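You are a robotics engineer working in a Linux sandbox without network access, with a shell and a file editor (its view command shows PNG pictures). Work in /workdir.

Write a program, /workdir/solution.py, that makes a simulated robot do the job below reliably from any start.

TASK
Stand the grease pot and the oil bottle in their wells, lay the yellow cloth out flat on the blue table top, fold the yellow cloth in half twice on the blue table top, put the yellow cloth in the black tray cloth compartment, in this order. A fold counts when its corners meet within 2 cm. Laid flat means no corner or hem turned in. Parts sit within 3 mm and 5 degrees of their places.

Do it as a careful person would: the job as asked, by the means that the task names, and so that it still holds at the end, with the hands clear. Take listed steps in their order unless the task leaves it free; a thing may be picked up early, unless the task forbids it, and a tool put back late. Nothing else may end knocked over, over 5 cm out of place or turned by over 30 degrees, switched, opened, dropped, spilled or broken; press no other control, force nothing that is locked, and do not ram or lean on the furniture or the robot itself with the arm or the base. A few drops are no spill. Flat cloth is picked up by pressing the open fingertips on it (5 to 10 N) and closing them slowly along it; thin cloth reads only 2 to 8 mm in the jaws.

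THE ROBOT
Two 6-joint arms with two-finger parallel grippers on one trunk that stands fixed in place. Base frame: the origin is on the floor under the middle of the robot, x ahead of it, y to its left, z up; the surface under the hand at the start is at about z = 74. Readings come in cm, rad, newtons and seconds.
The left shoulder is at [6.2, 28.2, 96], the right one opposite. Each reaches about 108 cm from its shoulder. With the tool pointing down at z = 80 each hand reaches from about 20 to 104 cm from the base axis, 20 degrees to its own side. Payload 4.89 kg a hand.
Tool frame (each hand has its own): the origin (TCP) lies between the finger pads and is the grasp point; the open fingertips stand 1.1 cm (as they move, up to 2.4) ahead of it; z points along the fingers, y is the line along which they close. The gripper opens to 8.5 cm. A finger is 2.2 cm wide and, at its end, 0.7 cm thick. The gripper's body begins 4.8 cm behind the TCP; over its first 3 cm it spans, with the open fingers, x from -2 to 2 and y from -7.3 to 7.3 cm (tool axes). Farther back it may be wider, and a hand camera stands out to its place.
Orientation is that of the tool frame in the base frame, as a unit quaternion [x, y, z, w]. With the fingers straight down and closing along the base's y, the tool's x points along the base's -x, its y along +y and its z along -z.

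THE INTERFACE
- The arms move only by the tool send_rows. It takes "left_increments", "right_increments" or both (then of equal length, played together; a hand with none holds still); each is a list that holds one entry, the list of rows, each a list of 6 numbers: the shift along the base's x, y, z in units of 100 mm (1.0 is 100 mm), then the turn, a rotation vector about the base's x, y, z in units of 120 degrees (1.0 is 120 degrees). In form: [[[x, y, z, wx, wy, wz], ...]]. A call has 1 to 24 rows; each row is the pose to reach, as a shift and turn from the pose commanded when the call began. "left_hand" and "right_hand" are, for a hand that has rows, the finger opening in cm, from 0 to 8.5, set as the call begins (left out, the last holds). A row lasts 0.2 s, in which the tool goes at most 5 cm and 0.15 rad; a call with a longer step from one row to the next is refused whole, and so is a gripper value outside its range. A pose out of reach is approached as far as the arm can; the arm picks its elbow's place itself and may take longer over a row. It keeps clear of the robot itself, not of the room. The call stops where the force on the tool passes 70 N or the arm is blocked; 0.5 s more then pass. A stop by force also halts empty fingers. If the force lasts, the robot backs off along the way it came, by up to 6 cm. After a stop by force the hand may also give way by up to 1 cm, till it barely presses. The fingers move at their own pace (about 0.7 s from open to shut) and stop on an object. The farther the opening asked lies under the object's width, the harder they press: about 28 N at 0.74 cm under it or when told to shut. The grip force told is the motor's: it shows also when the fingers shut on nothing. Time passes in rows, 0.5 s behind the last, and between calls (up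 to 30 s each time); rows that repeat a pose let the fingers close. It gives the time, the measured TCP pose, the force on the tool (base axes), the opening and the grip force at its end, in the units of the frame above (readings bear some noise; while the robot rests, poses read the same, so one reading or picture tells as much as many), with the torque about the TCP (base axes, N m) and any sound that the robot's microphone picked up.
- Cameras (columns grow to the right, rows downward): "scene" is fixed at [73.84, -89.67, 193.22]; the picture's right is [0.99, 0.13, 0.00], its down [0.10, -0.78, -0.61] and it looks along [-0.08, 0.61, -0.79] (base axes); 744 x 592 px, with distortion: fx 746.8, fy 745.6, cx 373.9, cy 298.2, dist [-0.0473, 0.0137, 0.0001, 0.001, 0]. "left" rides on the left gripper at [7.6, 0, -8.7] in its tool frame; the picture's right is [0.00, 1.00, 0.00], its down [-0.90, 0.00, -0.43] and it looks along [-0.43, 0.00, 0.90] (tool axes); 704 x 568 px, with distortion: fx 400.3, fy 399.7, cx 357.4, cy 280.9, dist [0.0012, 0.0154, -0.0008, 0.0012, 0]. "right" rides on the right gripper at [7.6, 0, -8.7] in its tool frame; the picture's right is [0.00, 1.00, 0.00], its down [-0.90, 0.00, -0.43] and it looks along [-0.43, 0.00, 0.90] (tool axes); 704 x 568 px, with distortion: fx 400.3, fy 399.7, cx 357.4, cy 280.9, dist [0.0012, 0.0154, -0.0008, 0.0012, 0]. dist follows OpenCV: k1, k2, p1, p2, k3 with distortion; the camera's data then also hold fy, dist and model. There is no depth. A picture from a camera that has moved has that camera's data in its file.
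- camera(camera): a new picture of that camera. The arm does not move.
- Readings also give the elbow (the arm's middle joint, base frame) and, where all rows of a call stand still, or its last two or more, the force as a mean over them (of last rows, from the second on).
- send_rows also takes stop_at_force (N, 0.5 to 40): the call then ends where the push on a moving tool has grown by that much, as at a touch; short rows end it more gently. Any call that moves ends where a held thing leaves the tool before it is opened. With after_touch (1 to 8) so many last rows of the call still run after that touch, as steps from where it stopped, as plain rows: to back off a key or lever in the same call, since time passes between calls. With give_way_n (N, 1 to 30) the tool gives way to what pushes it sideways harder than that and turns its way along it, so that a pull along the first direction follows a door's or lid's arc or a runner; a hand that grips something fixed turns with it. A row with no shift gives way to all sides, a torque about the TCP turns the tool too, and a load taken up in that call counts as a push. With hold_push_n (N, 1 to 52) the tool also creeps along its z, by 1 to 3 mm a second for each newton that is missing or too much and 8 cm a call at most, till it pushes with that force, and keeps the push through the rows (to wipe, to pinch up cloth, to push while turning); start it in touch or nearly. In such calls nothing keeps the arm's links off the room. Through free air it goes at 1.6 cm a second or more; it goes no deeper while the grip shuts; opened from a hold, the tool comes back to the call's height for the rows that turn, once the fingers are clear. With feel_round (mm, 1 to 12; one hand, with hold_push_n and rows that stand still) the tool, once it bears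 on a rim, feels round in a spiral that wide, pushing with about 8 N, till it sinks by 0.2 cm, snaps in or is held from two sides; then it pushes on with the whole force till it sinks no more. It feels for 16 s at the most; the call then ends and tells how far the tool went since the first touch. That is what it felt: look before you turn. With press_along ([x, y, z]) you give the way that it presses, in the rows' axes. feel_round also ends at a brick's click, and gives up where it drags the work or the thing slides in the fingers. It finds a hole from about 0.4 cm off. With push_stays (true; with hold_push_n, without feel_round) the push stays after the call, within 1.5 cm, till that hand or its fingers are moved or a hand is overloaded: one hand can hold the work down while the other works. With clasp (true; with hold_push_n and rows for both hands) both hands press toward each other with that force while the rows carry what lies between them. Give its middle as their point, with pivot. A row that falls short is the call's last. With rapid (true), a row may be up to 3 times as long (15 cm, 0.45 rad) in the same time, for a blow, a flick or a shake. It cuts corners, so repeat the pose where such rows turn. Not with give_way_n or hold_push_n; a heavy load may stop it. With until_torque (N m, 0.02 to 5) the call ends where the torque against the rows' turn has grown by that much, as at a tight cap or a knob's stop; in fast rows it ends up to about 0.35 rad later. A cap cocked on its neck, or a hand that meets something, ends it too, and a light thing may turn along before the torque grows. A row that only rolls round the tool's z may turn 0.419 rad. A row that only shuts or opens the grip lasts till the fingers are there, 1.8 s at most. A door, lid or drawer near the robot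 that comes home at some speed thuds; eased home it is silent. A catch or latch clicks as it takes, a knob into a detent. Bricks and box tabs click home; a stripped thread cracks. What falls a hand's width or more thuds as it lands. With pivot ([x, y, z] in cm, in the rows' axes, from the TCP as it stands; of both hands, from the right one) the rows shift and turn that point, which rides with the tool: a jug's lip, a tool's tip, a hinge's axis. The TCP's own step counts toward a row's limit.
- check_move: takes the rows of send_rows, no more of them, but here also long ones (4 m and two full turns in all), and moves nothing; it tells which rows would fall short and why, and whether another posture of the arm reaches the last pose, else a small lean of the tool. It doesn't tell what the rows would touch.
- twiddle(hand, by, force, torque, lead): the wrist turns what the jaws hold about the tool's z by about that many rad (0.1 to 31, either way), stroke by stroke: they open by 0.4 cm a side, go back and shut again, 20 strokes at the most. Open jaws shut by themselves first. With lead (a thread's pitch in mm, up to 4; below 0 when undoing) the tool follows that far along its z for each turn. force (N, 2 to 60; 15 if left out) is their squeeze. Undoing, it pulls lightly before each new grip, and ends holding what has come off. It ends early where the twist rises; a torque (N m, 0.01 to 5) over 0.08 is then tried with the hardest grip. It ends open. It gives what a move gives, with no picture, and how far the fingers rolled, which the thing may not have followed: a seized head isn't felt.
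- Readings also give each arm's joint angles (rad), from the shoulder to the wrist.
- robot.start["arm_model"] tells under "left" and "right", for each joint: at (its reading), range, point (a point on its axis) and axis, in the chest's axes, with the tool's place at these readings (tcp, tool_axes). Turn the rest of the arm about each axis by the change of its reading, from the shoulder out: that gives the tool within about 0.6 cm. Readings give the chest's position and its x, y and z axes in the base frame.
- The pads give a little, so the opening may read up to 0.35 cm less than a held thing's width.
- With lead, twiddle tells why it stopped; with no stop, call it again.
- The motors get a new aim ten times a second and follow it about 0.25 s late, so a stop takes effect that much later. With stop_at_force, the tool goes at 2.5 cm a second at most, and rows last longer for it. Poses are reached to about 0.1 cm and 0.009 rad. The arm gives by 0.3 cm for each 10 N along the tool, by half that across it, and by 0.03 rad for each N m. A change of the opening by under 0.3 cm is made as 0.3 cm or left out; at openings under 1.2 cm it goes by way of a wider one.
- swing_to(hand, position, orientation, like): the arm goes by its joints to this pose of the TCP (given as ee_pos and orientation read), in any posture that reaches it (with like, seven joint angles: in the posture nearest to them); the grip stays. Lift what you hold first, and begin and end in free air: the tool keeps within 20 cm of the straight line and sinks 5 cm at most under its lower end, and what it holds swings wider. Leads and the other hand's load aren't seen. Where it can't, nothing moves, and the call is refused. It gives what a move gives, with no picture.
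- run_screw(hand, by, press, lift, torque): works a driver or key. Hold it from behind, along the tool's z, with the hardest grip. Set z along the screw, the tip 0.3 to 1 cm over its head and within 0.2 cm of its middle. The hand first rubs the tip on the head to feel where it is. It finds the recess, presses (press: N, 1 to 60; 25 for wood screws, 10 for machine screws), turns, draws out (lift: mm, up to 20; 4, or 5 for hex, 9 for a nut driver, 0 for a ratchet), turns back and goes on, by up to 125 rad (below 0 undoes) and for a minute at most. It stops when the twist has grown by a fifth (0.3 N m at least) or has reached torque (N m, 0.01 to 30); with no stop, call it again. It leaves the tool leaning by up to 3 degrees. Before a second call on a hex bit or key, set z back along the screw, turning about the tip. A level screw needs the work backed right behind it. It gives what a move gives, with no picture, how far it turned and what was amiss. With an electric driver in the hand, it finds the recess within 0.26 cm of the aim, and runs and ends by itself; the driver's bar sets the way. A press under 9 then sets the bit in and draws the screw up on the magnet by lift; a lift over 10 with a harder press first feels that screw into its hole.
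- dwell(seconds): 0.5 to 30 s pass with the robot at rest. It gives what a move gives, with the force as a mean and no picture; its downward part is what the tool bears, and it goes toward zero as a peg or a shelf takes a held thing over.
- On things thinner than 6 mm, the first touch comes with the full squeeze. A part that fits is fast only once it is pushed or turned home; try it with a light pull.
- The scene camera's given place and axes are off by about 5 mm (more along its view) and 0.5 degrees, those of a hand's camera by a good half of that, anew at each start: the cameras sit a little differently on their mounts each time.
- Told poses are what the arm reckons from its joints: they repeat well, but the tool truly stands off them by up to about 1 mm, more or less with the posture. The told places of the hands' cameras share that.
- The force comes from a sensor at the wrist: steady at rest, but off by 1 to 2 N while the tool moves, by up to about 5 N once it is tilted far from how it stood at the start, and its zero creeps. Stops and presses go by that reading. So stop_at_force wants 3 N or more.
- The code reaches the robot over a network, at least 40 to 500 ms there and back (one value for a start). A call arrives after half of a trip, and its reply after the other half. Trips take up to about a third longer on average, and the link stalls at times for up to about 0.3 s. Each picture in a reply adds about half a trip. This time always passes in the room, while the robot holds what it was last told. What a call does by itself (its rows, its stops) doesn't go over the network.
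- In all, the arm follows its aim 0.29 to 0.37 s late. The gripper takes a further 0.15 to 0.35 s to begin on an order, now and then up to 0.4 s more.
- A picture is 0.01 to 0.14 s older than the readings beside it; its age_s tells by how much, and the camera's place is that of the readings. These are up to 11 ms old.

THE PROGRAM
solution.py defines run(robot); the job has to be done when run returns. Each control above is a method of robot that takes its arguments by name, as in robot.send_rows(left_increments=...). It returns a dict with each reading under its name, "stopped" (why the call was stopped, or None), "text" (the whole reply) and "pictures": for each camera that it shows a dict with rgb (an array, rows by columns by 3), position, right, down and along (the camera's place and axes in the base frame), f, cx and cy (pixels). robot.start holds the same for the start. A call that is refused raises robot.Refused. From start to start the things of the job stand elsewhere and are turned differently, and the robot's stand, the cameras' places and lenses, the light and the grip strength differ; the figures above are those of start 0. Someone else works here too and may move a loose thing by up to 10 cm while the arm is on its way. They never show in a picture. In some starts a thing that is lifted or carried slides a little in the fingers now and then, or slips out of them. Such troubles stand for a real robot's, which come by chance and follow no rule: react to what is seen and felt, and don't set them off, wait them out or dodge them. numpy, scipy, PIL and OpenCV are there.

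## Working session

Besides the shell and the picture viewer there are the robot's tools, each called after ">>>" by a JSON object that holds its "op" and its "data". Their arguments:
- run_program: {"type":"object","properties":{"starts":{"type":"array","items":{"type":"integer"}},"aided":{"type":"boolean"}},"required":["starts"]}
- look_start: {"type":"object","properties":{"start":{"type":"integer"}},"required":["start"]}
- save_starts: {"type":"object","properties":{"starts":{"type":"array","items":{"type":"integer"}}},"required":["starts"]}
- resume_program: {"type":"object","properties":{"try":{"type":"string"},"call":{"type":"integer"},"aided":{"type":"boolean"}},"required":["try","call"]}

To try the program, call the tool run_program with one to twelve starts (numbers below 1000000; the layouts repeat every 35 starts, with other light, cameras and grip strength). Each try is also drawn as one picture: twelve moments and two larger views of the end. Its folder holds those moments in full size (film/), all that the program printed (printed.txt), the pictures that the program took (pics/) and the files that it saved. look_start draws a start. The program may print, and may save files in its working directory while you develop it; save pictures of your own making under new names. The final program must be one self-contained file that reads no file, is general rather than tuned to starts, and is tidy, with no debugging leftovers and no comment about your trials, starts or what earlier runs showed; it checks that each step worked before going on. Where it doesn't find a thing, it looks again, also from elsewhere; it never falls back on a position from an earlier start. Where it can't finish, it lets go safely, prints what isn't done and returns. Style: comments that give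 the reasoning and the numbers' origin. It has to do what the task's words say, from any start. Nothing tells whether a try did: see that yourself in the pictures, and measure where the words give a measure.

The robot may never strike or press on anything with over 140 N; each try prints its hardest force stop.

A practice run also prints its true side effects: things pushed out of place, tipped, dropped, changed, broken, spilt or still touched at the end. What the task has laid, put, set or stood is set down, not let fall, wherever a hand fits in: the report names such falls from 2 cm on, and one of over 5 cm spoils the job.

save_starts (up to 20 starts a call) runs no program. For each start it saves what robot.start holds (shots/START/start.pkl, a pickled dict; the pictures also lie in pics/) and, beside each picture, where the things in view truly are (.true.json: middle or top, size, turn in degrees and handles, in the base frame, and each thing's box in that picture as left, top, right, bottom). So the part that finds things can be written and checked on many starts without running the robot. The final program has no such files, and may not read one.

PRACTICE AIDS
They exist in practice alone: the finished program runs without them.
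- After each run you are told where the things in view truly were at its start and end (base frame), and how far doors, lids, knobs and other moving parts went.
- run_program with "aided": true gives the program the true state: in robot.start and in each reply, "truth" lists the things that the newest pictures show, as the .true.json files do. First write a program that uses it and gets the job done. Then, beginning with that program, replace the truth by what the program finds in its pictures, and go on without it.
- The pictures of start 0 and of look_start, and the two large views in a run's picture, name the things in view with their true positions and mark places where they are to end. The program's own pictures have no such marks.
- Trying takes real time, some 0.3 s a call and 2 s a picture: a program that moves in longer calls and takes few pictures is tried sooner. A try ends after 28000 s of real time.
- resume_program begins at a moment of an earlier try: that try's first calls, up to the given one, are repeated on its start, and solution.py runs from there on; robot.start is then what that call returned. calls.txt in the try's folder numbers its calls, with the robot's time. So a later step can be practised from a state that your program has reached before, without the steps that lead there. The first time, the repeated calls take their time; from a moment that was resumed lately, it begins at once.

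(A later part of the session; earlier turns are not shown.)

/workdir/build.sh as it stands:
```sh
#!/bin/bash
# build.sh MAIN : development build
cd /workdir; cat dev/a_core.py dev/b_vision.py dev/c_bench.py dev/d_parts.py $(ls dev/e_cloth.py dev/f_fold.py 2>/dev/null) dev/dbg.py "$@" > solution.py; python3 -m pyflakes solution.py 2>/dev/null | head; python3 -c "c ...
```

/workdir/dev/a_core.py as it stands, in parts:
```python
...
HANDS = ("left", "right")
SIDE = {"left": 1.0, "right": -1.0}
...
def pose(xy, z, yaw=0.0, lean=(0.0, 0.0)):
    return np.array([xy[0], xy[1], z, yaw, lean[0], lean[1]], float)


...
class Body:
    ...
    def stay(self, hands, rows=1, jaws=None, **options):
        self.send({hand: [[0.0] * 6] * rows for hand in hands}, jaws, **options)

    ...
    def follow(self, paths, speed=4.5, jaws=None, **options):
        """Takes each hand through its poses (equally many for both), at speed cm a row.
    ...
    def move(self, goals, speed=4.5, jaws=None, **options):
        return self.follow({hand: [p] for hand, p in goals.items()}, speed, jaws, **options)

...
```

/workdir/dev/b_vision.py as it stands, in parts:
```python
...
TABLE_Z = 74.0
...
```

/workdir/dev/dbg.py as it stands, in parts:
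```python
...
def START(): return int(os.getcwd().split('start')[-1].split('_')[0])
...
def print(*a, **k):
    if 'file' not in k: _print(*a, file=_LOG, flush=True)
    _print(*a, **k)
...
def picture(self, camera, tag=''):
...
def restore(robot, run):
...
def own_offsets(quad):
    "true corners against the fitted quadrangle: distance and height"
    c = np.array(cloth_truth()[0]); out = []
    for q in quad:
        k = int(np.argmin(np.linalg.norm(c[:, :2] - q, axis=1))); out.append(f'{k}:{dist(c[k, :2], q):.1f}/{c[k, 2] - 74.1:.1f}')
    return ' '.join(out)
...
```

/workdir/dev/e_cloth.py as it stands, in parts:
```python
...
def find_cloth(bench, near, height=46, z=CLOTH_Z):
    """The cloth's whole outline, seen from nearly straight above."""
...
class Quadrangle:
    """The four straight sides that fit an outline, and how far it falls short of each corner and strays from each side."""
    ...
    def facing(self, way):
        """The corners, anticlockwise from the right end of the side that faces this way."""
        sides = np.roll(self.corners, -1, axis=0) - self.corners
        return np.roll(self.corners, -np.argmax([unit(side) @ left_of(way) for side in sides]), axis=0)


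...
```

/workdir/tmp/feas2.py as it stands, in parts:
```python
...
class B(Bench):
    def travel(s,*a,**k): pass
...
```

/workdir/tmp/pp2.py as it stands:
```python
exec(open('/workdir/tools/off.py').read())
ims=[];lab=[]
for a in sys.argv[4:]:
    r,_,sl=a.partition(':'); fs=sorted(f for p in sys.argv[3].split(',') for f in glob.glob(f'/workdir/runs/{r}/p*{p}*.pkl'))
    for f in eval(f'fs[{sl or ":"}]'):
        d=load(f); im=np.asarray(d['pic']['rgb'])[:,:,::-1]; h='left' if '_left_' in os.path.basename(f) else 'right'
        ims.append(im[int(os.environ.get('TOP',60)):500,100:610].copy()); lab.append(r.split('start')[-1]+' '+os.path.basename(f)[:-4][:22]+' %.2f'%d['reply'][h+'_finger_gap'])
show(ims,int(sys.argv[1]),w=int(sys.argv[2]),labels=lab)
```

>>> {"op": "resume_program", "data": {"try": "030_start807", "call": 50, "aided": true}}

```text
start 807: the program ran to its end; ended at 126 s after 20 calls; force stops 0; side effects: none; picture: runs/039_start807/film.png
truly, at the start (base frame, cm): grease pot middle [66.8, 8.3, 76.7], turned 87.0 degrees; oil bottle middle [67.5, 16.1, 78.2], turned 106.0 degrees; yellow cloth middle [50.1, -7.8, 75.9], its own corners [[59.5, -8.3, 74.1], [49.8, -6.9, 74.1], [48.3, 2.7, 75.3], [47.6, -21.0, 74.1]], 27% lying open; blue table top top [54.8, -1.3, 74.0], turned 90.0 degrees; black tray cloth compartment top [42.0, 22.2, 74.4], turned 90.0 degrees; thumb nut middle [64.0, -48.5, 76.3], turned -90.0 degrees; copper choke middle [56.5, -48.5, 75.8], turned -90.0 degrees; black tray middle [38.8, 22.2, 75.5], turned -90.0 degrees; thumb nut middle [64.0, -54.5, 76.3], turned -90.0 degrees; copper choke middle [49.5, -48.5, 75.8], turned -90.0 degrees; motor brush middle [56.5, -54.7, 75.7], turned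 -90.0 degrees
truly, at the end (base frame, cm): grease pot middle [66.8, 8.3, 76.7], turned 87.0 degrees; oil bottle middle [67.5, 16.1, 78.2], turned 106.0 degrees; yellow cloth middle [58.1, -11.7, 74.1], its own corners [[73.0, -27.1, 75.7], [72.9, 3.7, 75.5], [43.0, 4.3, 74.2], [42.3, -27.0, 74.1]], 99% lying open; blue table top top [54.8, -1.3, 74.0], turned 90.0 degrees; black tray cloth compartment top [42.0, 22.2, 74.4], turned 90.0 degrees; red tape gun middle [40.2, 54.4, 76.9], turned 10.0 degrees
5 [1.3, 1.3, 2.8, 1, 'high', 0.3] 991 [31.5 31.6 31.7 31.2] [0.2 0.2 0.4 0.5] [0.2 0.1 0.4 0.1] 3:0.1/0.0 0:1.0/1.6 1:1.2/1.4 2:0.6/0.1
```

>>> {"op": "resume_program", "data": {"try": "030_start807", "call": 50, "aided": true}}

```text
start 807: the program crashed; ended at 94 s after 3 calls; force stops 0; side effects: none; picture: runs/040_start807/film.png
truly, at the start (base frame, cm): grease pot middle [66.8, 8.3, 76.7], turned 87.0 degrees; oil bottle middle [67.5, 16.1, 78.2], turned 106.0 degrees; yellow cloth middle [50.1, -7.8, 75.9], its own corners [[59.5, -8.3, 74.1], [49.8, -6.9, 74.1], [48.3, 2.7, 75.3], [47.6, -21.0, 74.1]], 27% lying open; blue table top top [54.8, -1.3, 74.0], turned 90.0 degrees; black tray cloth compartment top [42.0, 22.2, 74.4], turned 90.0 degrees; thumb nut middle [64.0, -48.5, 76.3], turned -90.0 degrees; copper choke middle [56.5, -48.5, 75.8], turned -90.0 degrees; black tray middle [38.8, 22.2, 75.5], turned -90.0 degrees; thumb nut middle [64.0, -54.5, 76.3], turned -90.0 degrees; copper choke middle [49.5, -48.5, 75.8], turned -90.0 degrees; motor brush middle [56.5, -54.7, 75.7], turned -90.0 degrees
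truly, at the end (base frame, cm): grease pot middle [66.8, 8.3, 76.7], turned 87.0 degrees; oil bottle middle [67.5, 16.1, 78.2], turned 106.0 degrees; yellow cloth middle [62.3, -12.4, 74.3], its own corners [[51.0, -29.4, 74.1], [45.2, -0.4, 74.1], [72.3, 5.3, 75.5], [65.9, -22.8, 74.2]], 80% lying open; blue table top top [54.8, -1.3, 74.0], turned 90.0 degrees; black tray cloth compartment top [42.0, 22.2, 74.4], turned 90.0 degrees; red tape gun middle [40.2, 54.4, 76.9], turned 10.0 degrees
Traceback (most recent call last):
  File "solution.py", line 1371, in run
    lay = [l for l in sorted((Lay(bench, cloth, pair, both) for both in itertools.product(styles, repeat=2)), key=lambda l: l.cost) if l.possible(bench)][0]
          ~~~~~~~~~~~~~~~~~~~~~~~~~~~~~~~~~~~~~~~~~~~~~~~~~~~~~~~~~~~~~~~~~~~~~~~~~~~~~~~~~~~~~~~~~~~~~~~~~~~~~~~~~~~~~~~~~~~~~~~~~~~~~~~~~~~~~~~~~~~~~~~^^^
IndexError: list index out of range
```

```bash
cd /workdir; cut -c1-290 runs/036_start807/log.txt | tail -12; grep -A8 -m1 "stop_at_force" runs/033_start807/log.txt | cut -c1-200; python3 tmp/pp2.py 4 400 lies_as 036_start807 039_start807
```

```text
   #3 [    7] t=98.3 n=15 {'left': 2.8, 'right': 2.8}  l [47.58, -4.99, 83.92, -1.33, -0.0, 0.0] F[-0.3, -0.2, 0.5] g2.82/0.1 | r [51.31, -25.09, 84.05, 1.78, 0.0, -0.01] F[0.0, -0.9, 1.0] g2.82/0.1 
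   #4 PIC left lies_as_seen-<genexpr>-hover ([[51.0, -29.4, 74.1], [45.2, -0.4, 74.1], [72.3, 5.3, 75.5], [65.9, -22.8, 74.2]], 0.8, 77.0)
   #5 PIC right lies_as_seen-<genexpr>-hover ([[51.0, -29.4, 74.1], [45.2, -0.4, 74.1], [72.3, 5.3, 75.5], [65.9, -22.8, 74.2]], 0.8, 77.0)
   #6 [   11] t=100.1 n=3   l [47.82, -4.9, 75.46, -1.33, -0.0, 0.0] F[-0.1, -0.1, 1.0] g2.82/0.0 | r [51.39, -25.04, 75.39, 1.78, 0.0, 0.0] F[-0.6, -0.6, 1.0] g2.82/0.1 
   #7 [   15] t=101.8 n=6  {'stop_at_force': 4} l [47.8, -5.02, 74.05, -1.33, 0.0, 0.0] F[-0.2, 0.2, 1.4] g2.82/0.0 | r [51.31, -25.06, 74.06, 1.78, -0.0, 0.0] F[-0.2, -1.3, 1.4] g2.82/0.0 stopped in row 6 (right hand): the force on the tool changed by as much as was asked; the commanded p
   #8 [   18] t=103.0 n=2  {'hold_push_n': 6} l [47.82, -5.02, 74.02, -1.33, 0.0, 0.0] F[-0.1, 1.4, 5.7] g2.85/0.8 | r [51.33, -25.07, 74.03, 1.78, 0.0, 0.0] F[-1.1, -1.0, 5.5] g2.85/0.5 
   #9 [   33] t=108.7 n=1 {'left': 0, 'right': 0}  l [47.83, -5.04, 74.07, -1.33, -0.0, -0.01] F[-1.2, -2.3, 6.8] g0.0/0.7 | r [51.37, -25.01, 74.09, 1.77, 0.0, 0.0] F[-0.2, 0.7, 6.6] g0.26/11.8 
   #10 [   37] t=109.7 n=1   l [47.83, -5.05, 74.08, -1.33, -0.0, -0.01] F[-1.2, -0.7, 3.3] g0.0/0.7 | r [51.34, -25.01, 74.11, 1.77, 0.0, 0.0] F[1.0, 0.1, 3.7] g0.26/11.1 
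   #11 [   42] t=111.2 n=4   l [47.83, -5.06, 74.08, -1.33, -0.0, -0.01] F[-1.0, -0.3, 3.1] g0.0/1.0 | r [51.34, -25.01, 74.11, 1.77, 0.0, 0.0] F[0.5, -0.1, 3.5] g0.26/11.6 
PINCH [(0.0, 1.0), (0.26, 11.6)]
   #12 [   46] t=112.8 n=1 {'left': 2.5, 'right': 2.5}  l [47.84, -4.93, 74.07, -1.33, -0.0, -0.01] F[0.6, 0.0, 3.1] g2.5/0.0 | r [51.35, -25.01, 74.07, 1.77, 0.0, 0.0] F[-0.1, -0.2, 2.7] g2.56/0.0 
empty
   #6 [   10] t=170.9 n=6  {'stop_at_force': 4} r [73.2, -12.66, 74.05, 1.54, 0.0, -0.0] F[-0.4, -1.1, 1.6] g2.62/0.1 stopped in row 6 (right hand): the force on the tool changed by as much as was ask
   #7 [   13] t=172.0 n=2  {'hold_push_n': 6} r [73.2, -12.65, 74.03, 1.54, 0.0, -0.0] F[-0.5, -1.1, 4.9] g2.62/0.8 
   #8 [   17] t=174.0 n=1 {'right': 0}  r [73.16, -12.66, 74.06, 1.54, 0.0, 0.0] F[-2.7, -1.8, 7.2] g0.19/35.5 
   #9 [   18] t=174.9 n=1   r [73.15, -12.66, 74.08, 1.54, 0.0, 0.0] F[-0.6, -1.2, 1.8] g0.19/36.2 
   #10 [   21] t=176.2 n=3   r [73.15, -12.66, 74.08, 1.54, 0.0, 0.0] F[-0.6, -1.3, 1.6] g0.19/35.6 
   #11 PIC right pinch_1.3_2.6_0 ([[74.9, -28.2, 75.3], [75.3, 2.4, 74.9], [44.8, 3.4, 74.1], [43.9, -27.8, 74.1]], 0.95, 75.3)
   #12 [   24] t=177.6 n=3  {'stop_at_force': 4} r [73.15, -12.66, 74.07, 1.54, 0.0, 0.0] F[-0.4, -1.5, 2.2] g0.19/36.5 stopped in row 3 (right hand): the force on the tool changed by as much as was a
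   #13 [   27] t=179.2 n=2 {'right': 1.3}  r [73.15, -12.66, 74.1, 1.54, 0.0, 0.0] F[0.1, -1.2, 1.1] g1.31/0.2 
   #14 [   29] t=180.3 n=2  {'hold_push_n': 4} r [73.18, -12.65, 74.08, 1.54, 0.0, -0.0] F[0.0, -1.3, 4.9] g1.31/0.4 
```

View /workdir/tmp/m.jpg

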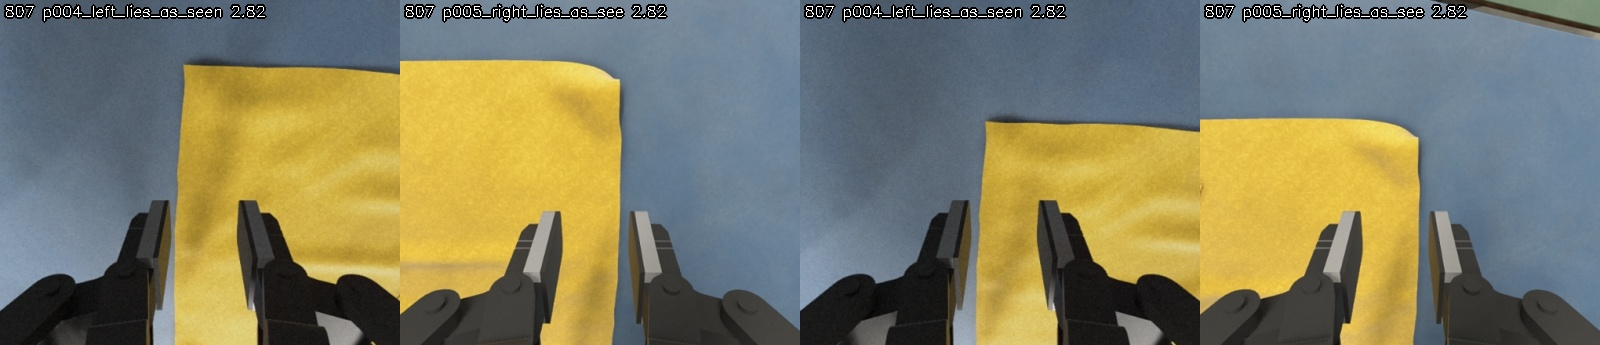

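```bash
cd /workdir; tail -2 runs/039_start807/calls.txt; cat > dev/r6.py <<'EOF'
def own(): return np.array(TRUTH['yellow cloth']['own_corners'])
def see(bench, tag):
    cloth = find_cloth(bench, np.array([59, -12.])); q = Quadrangle(cloth)
    print(tag, round(cloth.area), q.missing.round(1), q.dents.round(1), own_offsets(q.corners)); return cloth, q
def run(robot):
    bench = restore(robot, f'030_start{START()}'); body = bench.body; X = np.array([1.0, 0])
    cloth, q = see(bench, 'before'); fr, fl, nl, nr = q.facing(X); C = dict(left=fl, right=fr)
    def P(d, z, side=1.0): return {h: pose(C[h] + d * X - [0, SIDE[h] * side], TABLE_Z + z, -SIDE[h] * np.pi / 2) for h in HANDS}
    def go(L, speed): body.follow({h: [p[h] for p in L] for h in HANDS}, speed=speed)
    bench.travel(P(-5, 6), dict.fromkeys(HANDS, 0))
    for h in HANDS: body.picture(h, 'a')
    go([P(-5, 0.6)], 1); go([P(-0.3, 0.5)], 0.7); body.move(P(-0.3, -1), speed=0.4, stop_at_force=5); body.picture('left', 'pressed'); print(own()[:2].tolist())
    go([P(-0.3, 3), P(-5, 6)], 2)
    for h in HANDS: body.picture(h, 'b')
    cloth, q = see(bench, 'pressed'); fr, fl, nl, nr = q.facing(X); C = dict(left=fl, right=fr)
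    # tent: outer fingers on the hem, close part way, open again
    for gap, less in ((3.6, 2.4), (3.6, 1.5)):
        bench.travel(P(-0.6 - gap / 2, 5), dict.fromkeys(HANDS, gap)); go([P(-2.5 - gap / 2, 1), P(-2.5 - gap / 2, 0.4), P(-0.55 - gap / 2, 0.35)], 0.8)
        body.move(P(-0.55 - gap / 2, -1.5), speed=0.4, stop_at_force=4); body.stay(HANDS, 2, hold_push_n=6)
        body.stay(HANDS, 3, dict.fromkeys(HANDS, less), hold_push_n=6)
        for h in HANDS: body.picture(h, 'tent')
        body.stay(HANDS, 3, dict.fromkeys(HANDS, gap), hold_push_n=6); go([P(-0.6 - gap / 2, 3), P(-5, 6)], 2)
        for h in HANDS: body.picture(h, 'c')
        cloth, q = see(bench, f'tent{less}'); fr, fl, nl, nr = q.facing(X); C = dict(left=fl, right=fr)
EOF
./build.sh dev/r6.py
```

```text
69 125.2 s send_rows
70 125.4 s camera
```

```bash
cd /workdir; ls; ls dev; cat build.sh; wc -l dev/*.py
```

```text
build.sh
dev
pics
runs
shots
solution.py
start0
tmp
tools
a_core.py
b_vision.py
c_bench.py
d_parts.py
dbg.py
e1.py
e10.py
e11.py
e12.py
e13.py
e14.py
e15.py
e16.py
e17.py
e18.py
e19.py
e2.py
e20.py
e3.py
e4.py
e5.py
e6.py
e7.py
e8.py
e9.py
e_cloth.py
explib.py
f_fold.py
old_e_cloth_029.txt
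old_f_fold_029.txt
r1.py
r2.py
r3.py
r4.py
r5.py
r6.py
t_all.py
t_flat.py
t_parts.py
x_common.py
x_more.py
x_new.py
x_vis.py
#!/bin/bash
# build.sh MAIN : development build
cd /workdir; cat dev/a_core.py dev/b_vision.py dev/c_bench.py dev/d_parts.py $(ls dev/e_cloth.py dev/f_fold.py 2>/dev/null) dev/dbg.py "$@" > solution.py; python3 -m pyflakes solution.py 2>/dev/null | head; python3 -c "compile(open('/workdir/solution.py').read(),'s','exec')"
   250 dev/a_core.py
   127 dev/b_vision.py
   198 dev/c_bench.py
   201 dev/d_parts.py
    70 dev/dbg.py
    32 dev/e1.py
    38 dev/e10.py
    37 dev/e11.py
    43 dev/e12.py
    47 dev/e13.py
    22 dev/e14.py
    10 dev/e15.py
    53 dev/e16.py
    11 dev/e17.py
    19 dev/e18.py
    65 dev/e19.py
    29 dev/e2.py
    10 dev/e20.py
    15 dev/e3.py
    25 dev/e4.py
    15 dev/e5.py
    49 dev/e6.py
    98 dev/e7.py
    42 dev/e8.py
    59 dev/e9.py
   343 dev/e_cloth.py
    74 dev/explib.py
   172 dev/f_fold.py
     5 dev/r1.py
    35 dev/r2.py
    21 dev/r3.py
    24 dev/r4.py
    14 dev/r5.py
    24 dev/r6.py
    20 dev/t_all.py
    10 dev/t_flat.py
     8 dev/t_parts.py
   212 dev/x_common.py
    62 dev/x_more.py
    63 dev/x_new.py
    19 dev/x_vis.py
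  2671 total
```

```bash
cd /workdir; cat dev/a_core.py
```

```text
import itertools
from typing import NamedTuple

import cv2
import numpy as np
from scipy.optimize import least_squares
from scipy.spatial.transform import Rotation

HANDS = ("left", "right")
SIDE = {"left": 1.0, "right": -1.0}
UP = np.array([0.0, 0.0, 1.0])


class Trouble(Exception):
    """A step cannot be finished; the message says why."""


# ---------------------------------------------------------------------------
# Geometry. Lengths are in cm and angles in rad, in the base frame.
# A hand's pose is [x, y, z, yaw, lean x, lean y]: the place of the shut
# fingertips, the turn about the vertical, and the way in which the fingers
# lean off the vertical, times the angle. At yaw 0 the jaws close along y and
# the hand's camera is on the robot's side of the fingers.
# ---------------------------------------------------------------------------

TIP = 2.45  # shut fingertips ahead of the TCP (robot data; a touch reads the same)
FINGERS_DOWN = np.diag([-1.0, 1.0, -1.0])


def unit(v):
    return np.asarray(v, float) / max(np.linalg.norm(v), 1e-9)


def dist(a, b):
    return float(np.linalg.norm(np.subtract(a, b)))


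def heading(v):
    return float(np.arctan2(v[1], v[0]))


def towards(angle):
    return np.array([np.cos(angle), np.sin(angle)])


def left_of(v):
    return np.array([-v[1], v[0]])


def wrap(angle, period=2 * np.pi):
    return (angle + period / 2) % period - period / 2


def pose(xy, z, yaw=0.0, lean=(0.0, 0.0)):
    return np.array([xy[0], xy[1], z, yaw, lean[0], lean[1]], float)


def raised(p, by):
    return p + [0, 0, by, 0, 0, 0]


def axes_of(p):
    """The tool's axes at pose p, as columns."""
    lean = cv2.Rodrigues(np.array([p[5], -p[4], 0.0]))[0]
    return lean @ cv2.Rodrigues(UP * p[3])[0] @ FINGERS_DOWN


def tcp_of(p):
    return p[:3] - TIP * axes_of(p)[:, 2]


def between(a, b, count):
    """count poses from a (left out) to b."""
    return [a + (b - a) * k / count for k in range(1, count + 1)]


# ---------------------------------------------------------------------------
# The arms' shape, to choose poses that are in reach and clear of each other,
# the table and the wall. The lengths are those of robot.start["arm_model"].
# ---------------------------------------------------------------------------

ARM_FOOT = np.array([6.0, 42.0, 96.0])  # left arm's first axis, at shoulder height
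SHOULDER_IN, WRIST_IN = 13.8, 13.3      # offsets out of the arm's plane
UPPER_ARM, FOREARM, WRIST_LINK, WRIST_TO_TCP = 42.5, 39.2, 10.0, 24.2
LONGEST = 80.0     # of 81.7 stretched out; beyond it the elbow has to race
ROLL_LIMIT = 2.9   # the last joint ends at 3.05


class Arm:
    """One arm's posture (elbow up, as it starts) with its hand at pose p."""

    def __init__(self, hand, p):
        side, tool = SIDE[hand], axes_of(p)
        foot = ARM_FOOT * [1, side, 1]
        tcp = p[:3] - TIP * tool[:, 2]
        wrist = tcp - WRIST_TO_TCP * tool[:, 2]
        span = max(dist(wrist[:2], foot[:2]), WRIST_IN + 1)
        self.bearing = heading(wrist - foot) + side * np.arcsin(WRIST_IN / span)
        ahead = np.append(towards(self.bearing), 0)
        across = np.append(left_of(ahead), 0)
        link = unit(np.cross(tool[:, 2], across))
        inner = wrist - WRIST_LINK * link
        outer = inner + side * WRIST_IN * across
        self.stretch = dist(outer, foot)
        cosine = (UPPER_ARM**2 + self.stretch**2 - FOREARM**2) / (2 * UPPER_ARM * self.stretch)
        rise = np.arctan2(outer[2] - foot[2], (outer - foot) @ ahead) + np.arccos(np.clip(cosine, -1, 1))
        elbow = foot + UPPER_ARM * (np.cos(rise) * ahead + np.sin(rise) * UP)
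        inwards = -side * SHOULDER_IN * across
        self.fits = 22 < self.stretch <= LONGEST and abs(p[3] - self.bearing) < ROLL_LIMIT

        def on_tool(x, y, z):
            return tcp + tool @ [x, y, z]

        # Rods (from, to, radius); the joints' housings overhang by about 2 cm.
        self.rods = [
            (foot + inwards, elbow + inwards, 6.5),
            (elbow, outer, 5.0),
            (outer + 2 * side * across, inner, 5.0),
            (inner - 2 * link, wrist, 5.0),
            (wrist - 2 * tool[:, 2], on_tool(0, 0, -10), 4.5),
            (on_tool(0, 0, -11), on_tool(7.6, 0, -9.7), 2.8),  # camera
            (on_tool(0, -5, -6), on_tool(0, 5, -6), 2.3),      # knuckles
        ]

    def balls(self):
        """The rods as rows of (x, y, z, radius)."""
        rows = []
        for a, b, radius in self.rods:
            along = np.linspace(0, 1, int(dist(a, b) / 4) + 2)[:, None]
            rows.append(np.column_stack([a + along * (b - a), np.full(len(along), radius)]))
        return np.vstack(rows)


def fingers_at(p, gap):
    """The two fingers as rows of (x, y, z, radius); they thicken towards the knuckles."""
    tool = axes_of(p)
    return np.array([[*(p[:3] + tool @ [0, side * (gap / 2 + out), -back]), radius]
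                     for side in (-1, 1) for out, back, radius in ((0.1, 1.2, 1.1), (0.3, 3, 1.2), (1.2, 5, 1.7))])


def clearance(left, right):
    """The least gap between the two arms at these poses."""
    a, b = Arm("left", left).balls(), Arm("right", right).balls()
    gaps = np.linalg.norm(a[:, None, :3] - b[None, :, :3], axis=2) - a[:, None, 3] - b[None, :, 3]
    return float(gaps.min())


def within_reach(hand, p, along=None, most=1.0):
    """p, leaning outwards by as little as brings it into reach.

    A lean pulls the wrist back towards the shoulder. With along (a unit
    vector), the fingers lean only along that line.
    """
    outwards = unit(p[:2] - ARM_FOOT[:2] * [1, SIDE[hand]])
    way = outwards if along is None else along * np.sign(along @ outwards)
    for angle in np.arange(0, most + 0.01, 0.04):
        leaning = p + np.r_[0, 0, 0, 0, angle * way]
        if Arm(hand, leaning).stretch <= LONGEST - 0.5:
            break
    return leaning


# ---------------------------------------------------------------------------
# Moving and feeling
# ---------------------------------------------------------------------------

ROW_TURN = 0.13  # rad in a row, of the 0.15 allowed
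OPEN = 8.5


class Body:
    """The robot's controls, in terms of poses."""

    def __init__(self, robot):
        self.robot = robot
        self.readings = robot.start

    def at(self, hand):
        tool = Rotation.from_quat(self.readings[hand + "_orientation"]).as_matrix()
        fingers = tool[:, 2]
        lean = unit(fingers[:2]) * np.arccos(np.clip(-fingers[2], -1, 1))
        upright = cv2.Rodrigues(np.array([-lean[1], lean[0], 0.0]))[0] @ tool
        tip = np.array(self.readings[hand + "_ee_pos"]) + TIP * fingers
        p = pose(tip, tip[2], heading(-upright[:, 0]), lean)
        bearing = Arm(hand, p).bearing
        p[3] = bearing + wrap(p[3] - bearing)  # the side on which the last joint stands
        return p

    def gap(self, hand):
        return self.readings[hand + "_finger_gap"]

    def squeeze(self, hand):
        return self.readings[hand + "_grasp_force"]

    def force(self, hand):
        return np.array(self.readings[hand + "_contact_force"])

    def send(self, rows, jaws=None, **options):
        for hand, hand_rows in rows.items():
            options[hand + "_increments"] = [hand_rows]
            if jaws and hand in jaws:
                options[hand + "_hand"] = float(np.clip(jaws[hand], 0, OPEN))
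        self.readings = self.robot.send_rows(**options)

    def stay(self, hands, rows=1, jaws=None, **options):
        self.send({hand: [[0.0] * 6] * rows for hand in hands}, jaws, **options)

    def set_jaws(self, jaws):
        self.stay(list(jaws), 1, jaws)

    def follow(self, paths, speed=4.5, jaws=None, **options):
        """Takes each hand through its poses (equally many for both), at speed cm a row.

        Tells whether the hands arrived without a stop.
        """
        paths = {hand: np.array([self.at(hand), *poses]) for hand, poses in paths.items()}
        costs = []
        for path in paths.values():
            steps = np.diff(path, axis=0)
            turns = np.linalg.norm(steps[:, 3:], axis=1)
            shifts = np.linalg.norm(steps[:, :3], axis=1) + TIP * np.linalg.norm(steps[:, 4:], axis=1)
            costs.append(np.maximum(shifts / speed, turns / ROW_TURN))
        marks = np.r_[0, np.cumsum(np.max(costs, axis=0) + 1e-6)]
        count = int(np.ceil(marks[-1]))
        samples = np.linspace(0, marks[-1], count + 1)[1:]
        for part in np.array_split(samples, int(np.ceil(count / 24))):
            rows, goals = {}, {}
            for hand, path in paths.items():
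                now = self.at(hand)
                poses = np.column_stack([np.interp(part, marks, column) for column in path.T])
                rows[hand] = [self.row(now, p) for p in poses]
                goals[hand] = poses[-1]
            self.send(rows, jaws, **options)
            short = any(dist(self.at(hand)[:3], goal[:3]) > 1.0 or abs(self.at(hand)[3] - goal[3]) > 0.1
                        for hand, goal in goals.items())
            if self.readings["stopped"] or short:
                return False
        return True

    def move(self, goals, speed=4.5, jaws=None, **options):
        return self.follow({hand: [p] for hand, p in goals.items()}, speed, jaws, **options)

    @staticmethod
    def row(start, goal):
        """A row of send_rows: its units are 10 cm and 120 degrees."""
        turn = Rotation.from_matrix(axes_of(goal) @ axes_of(start).T).as_rotvec()
        return [*map(float, (tcp_of(goal) - tcp_of(start)) / 10), *map(float, turn / np.radians(120))]

    def picture(self, camera):
        return self.robot.camera(camera=camera)["pictures"][camera]
```

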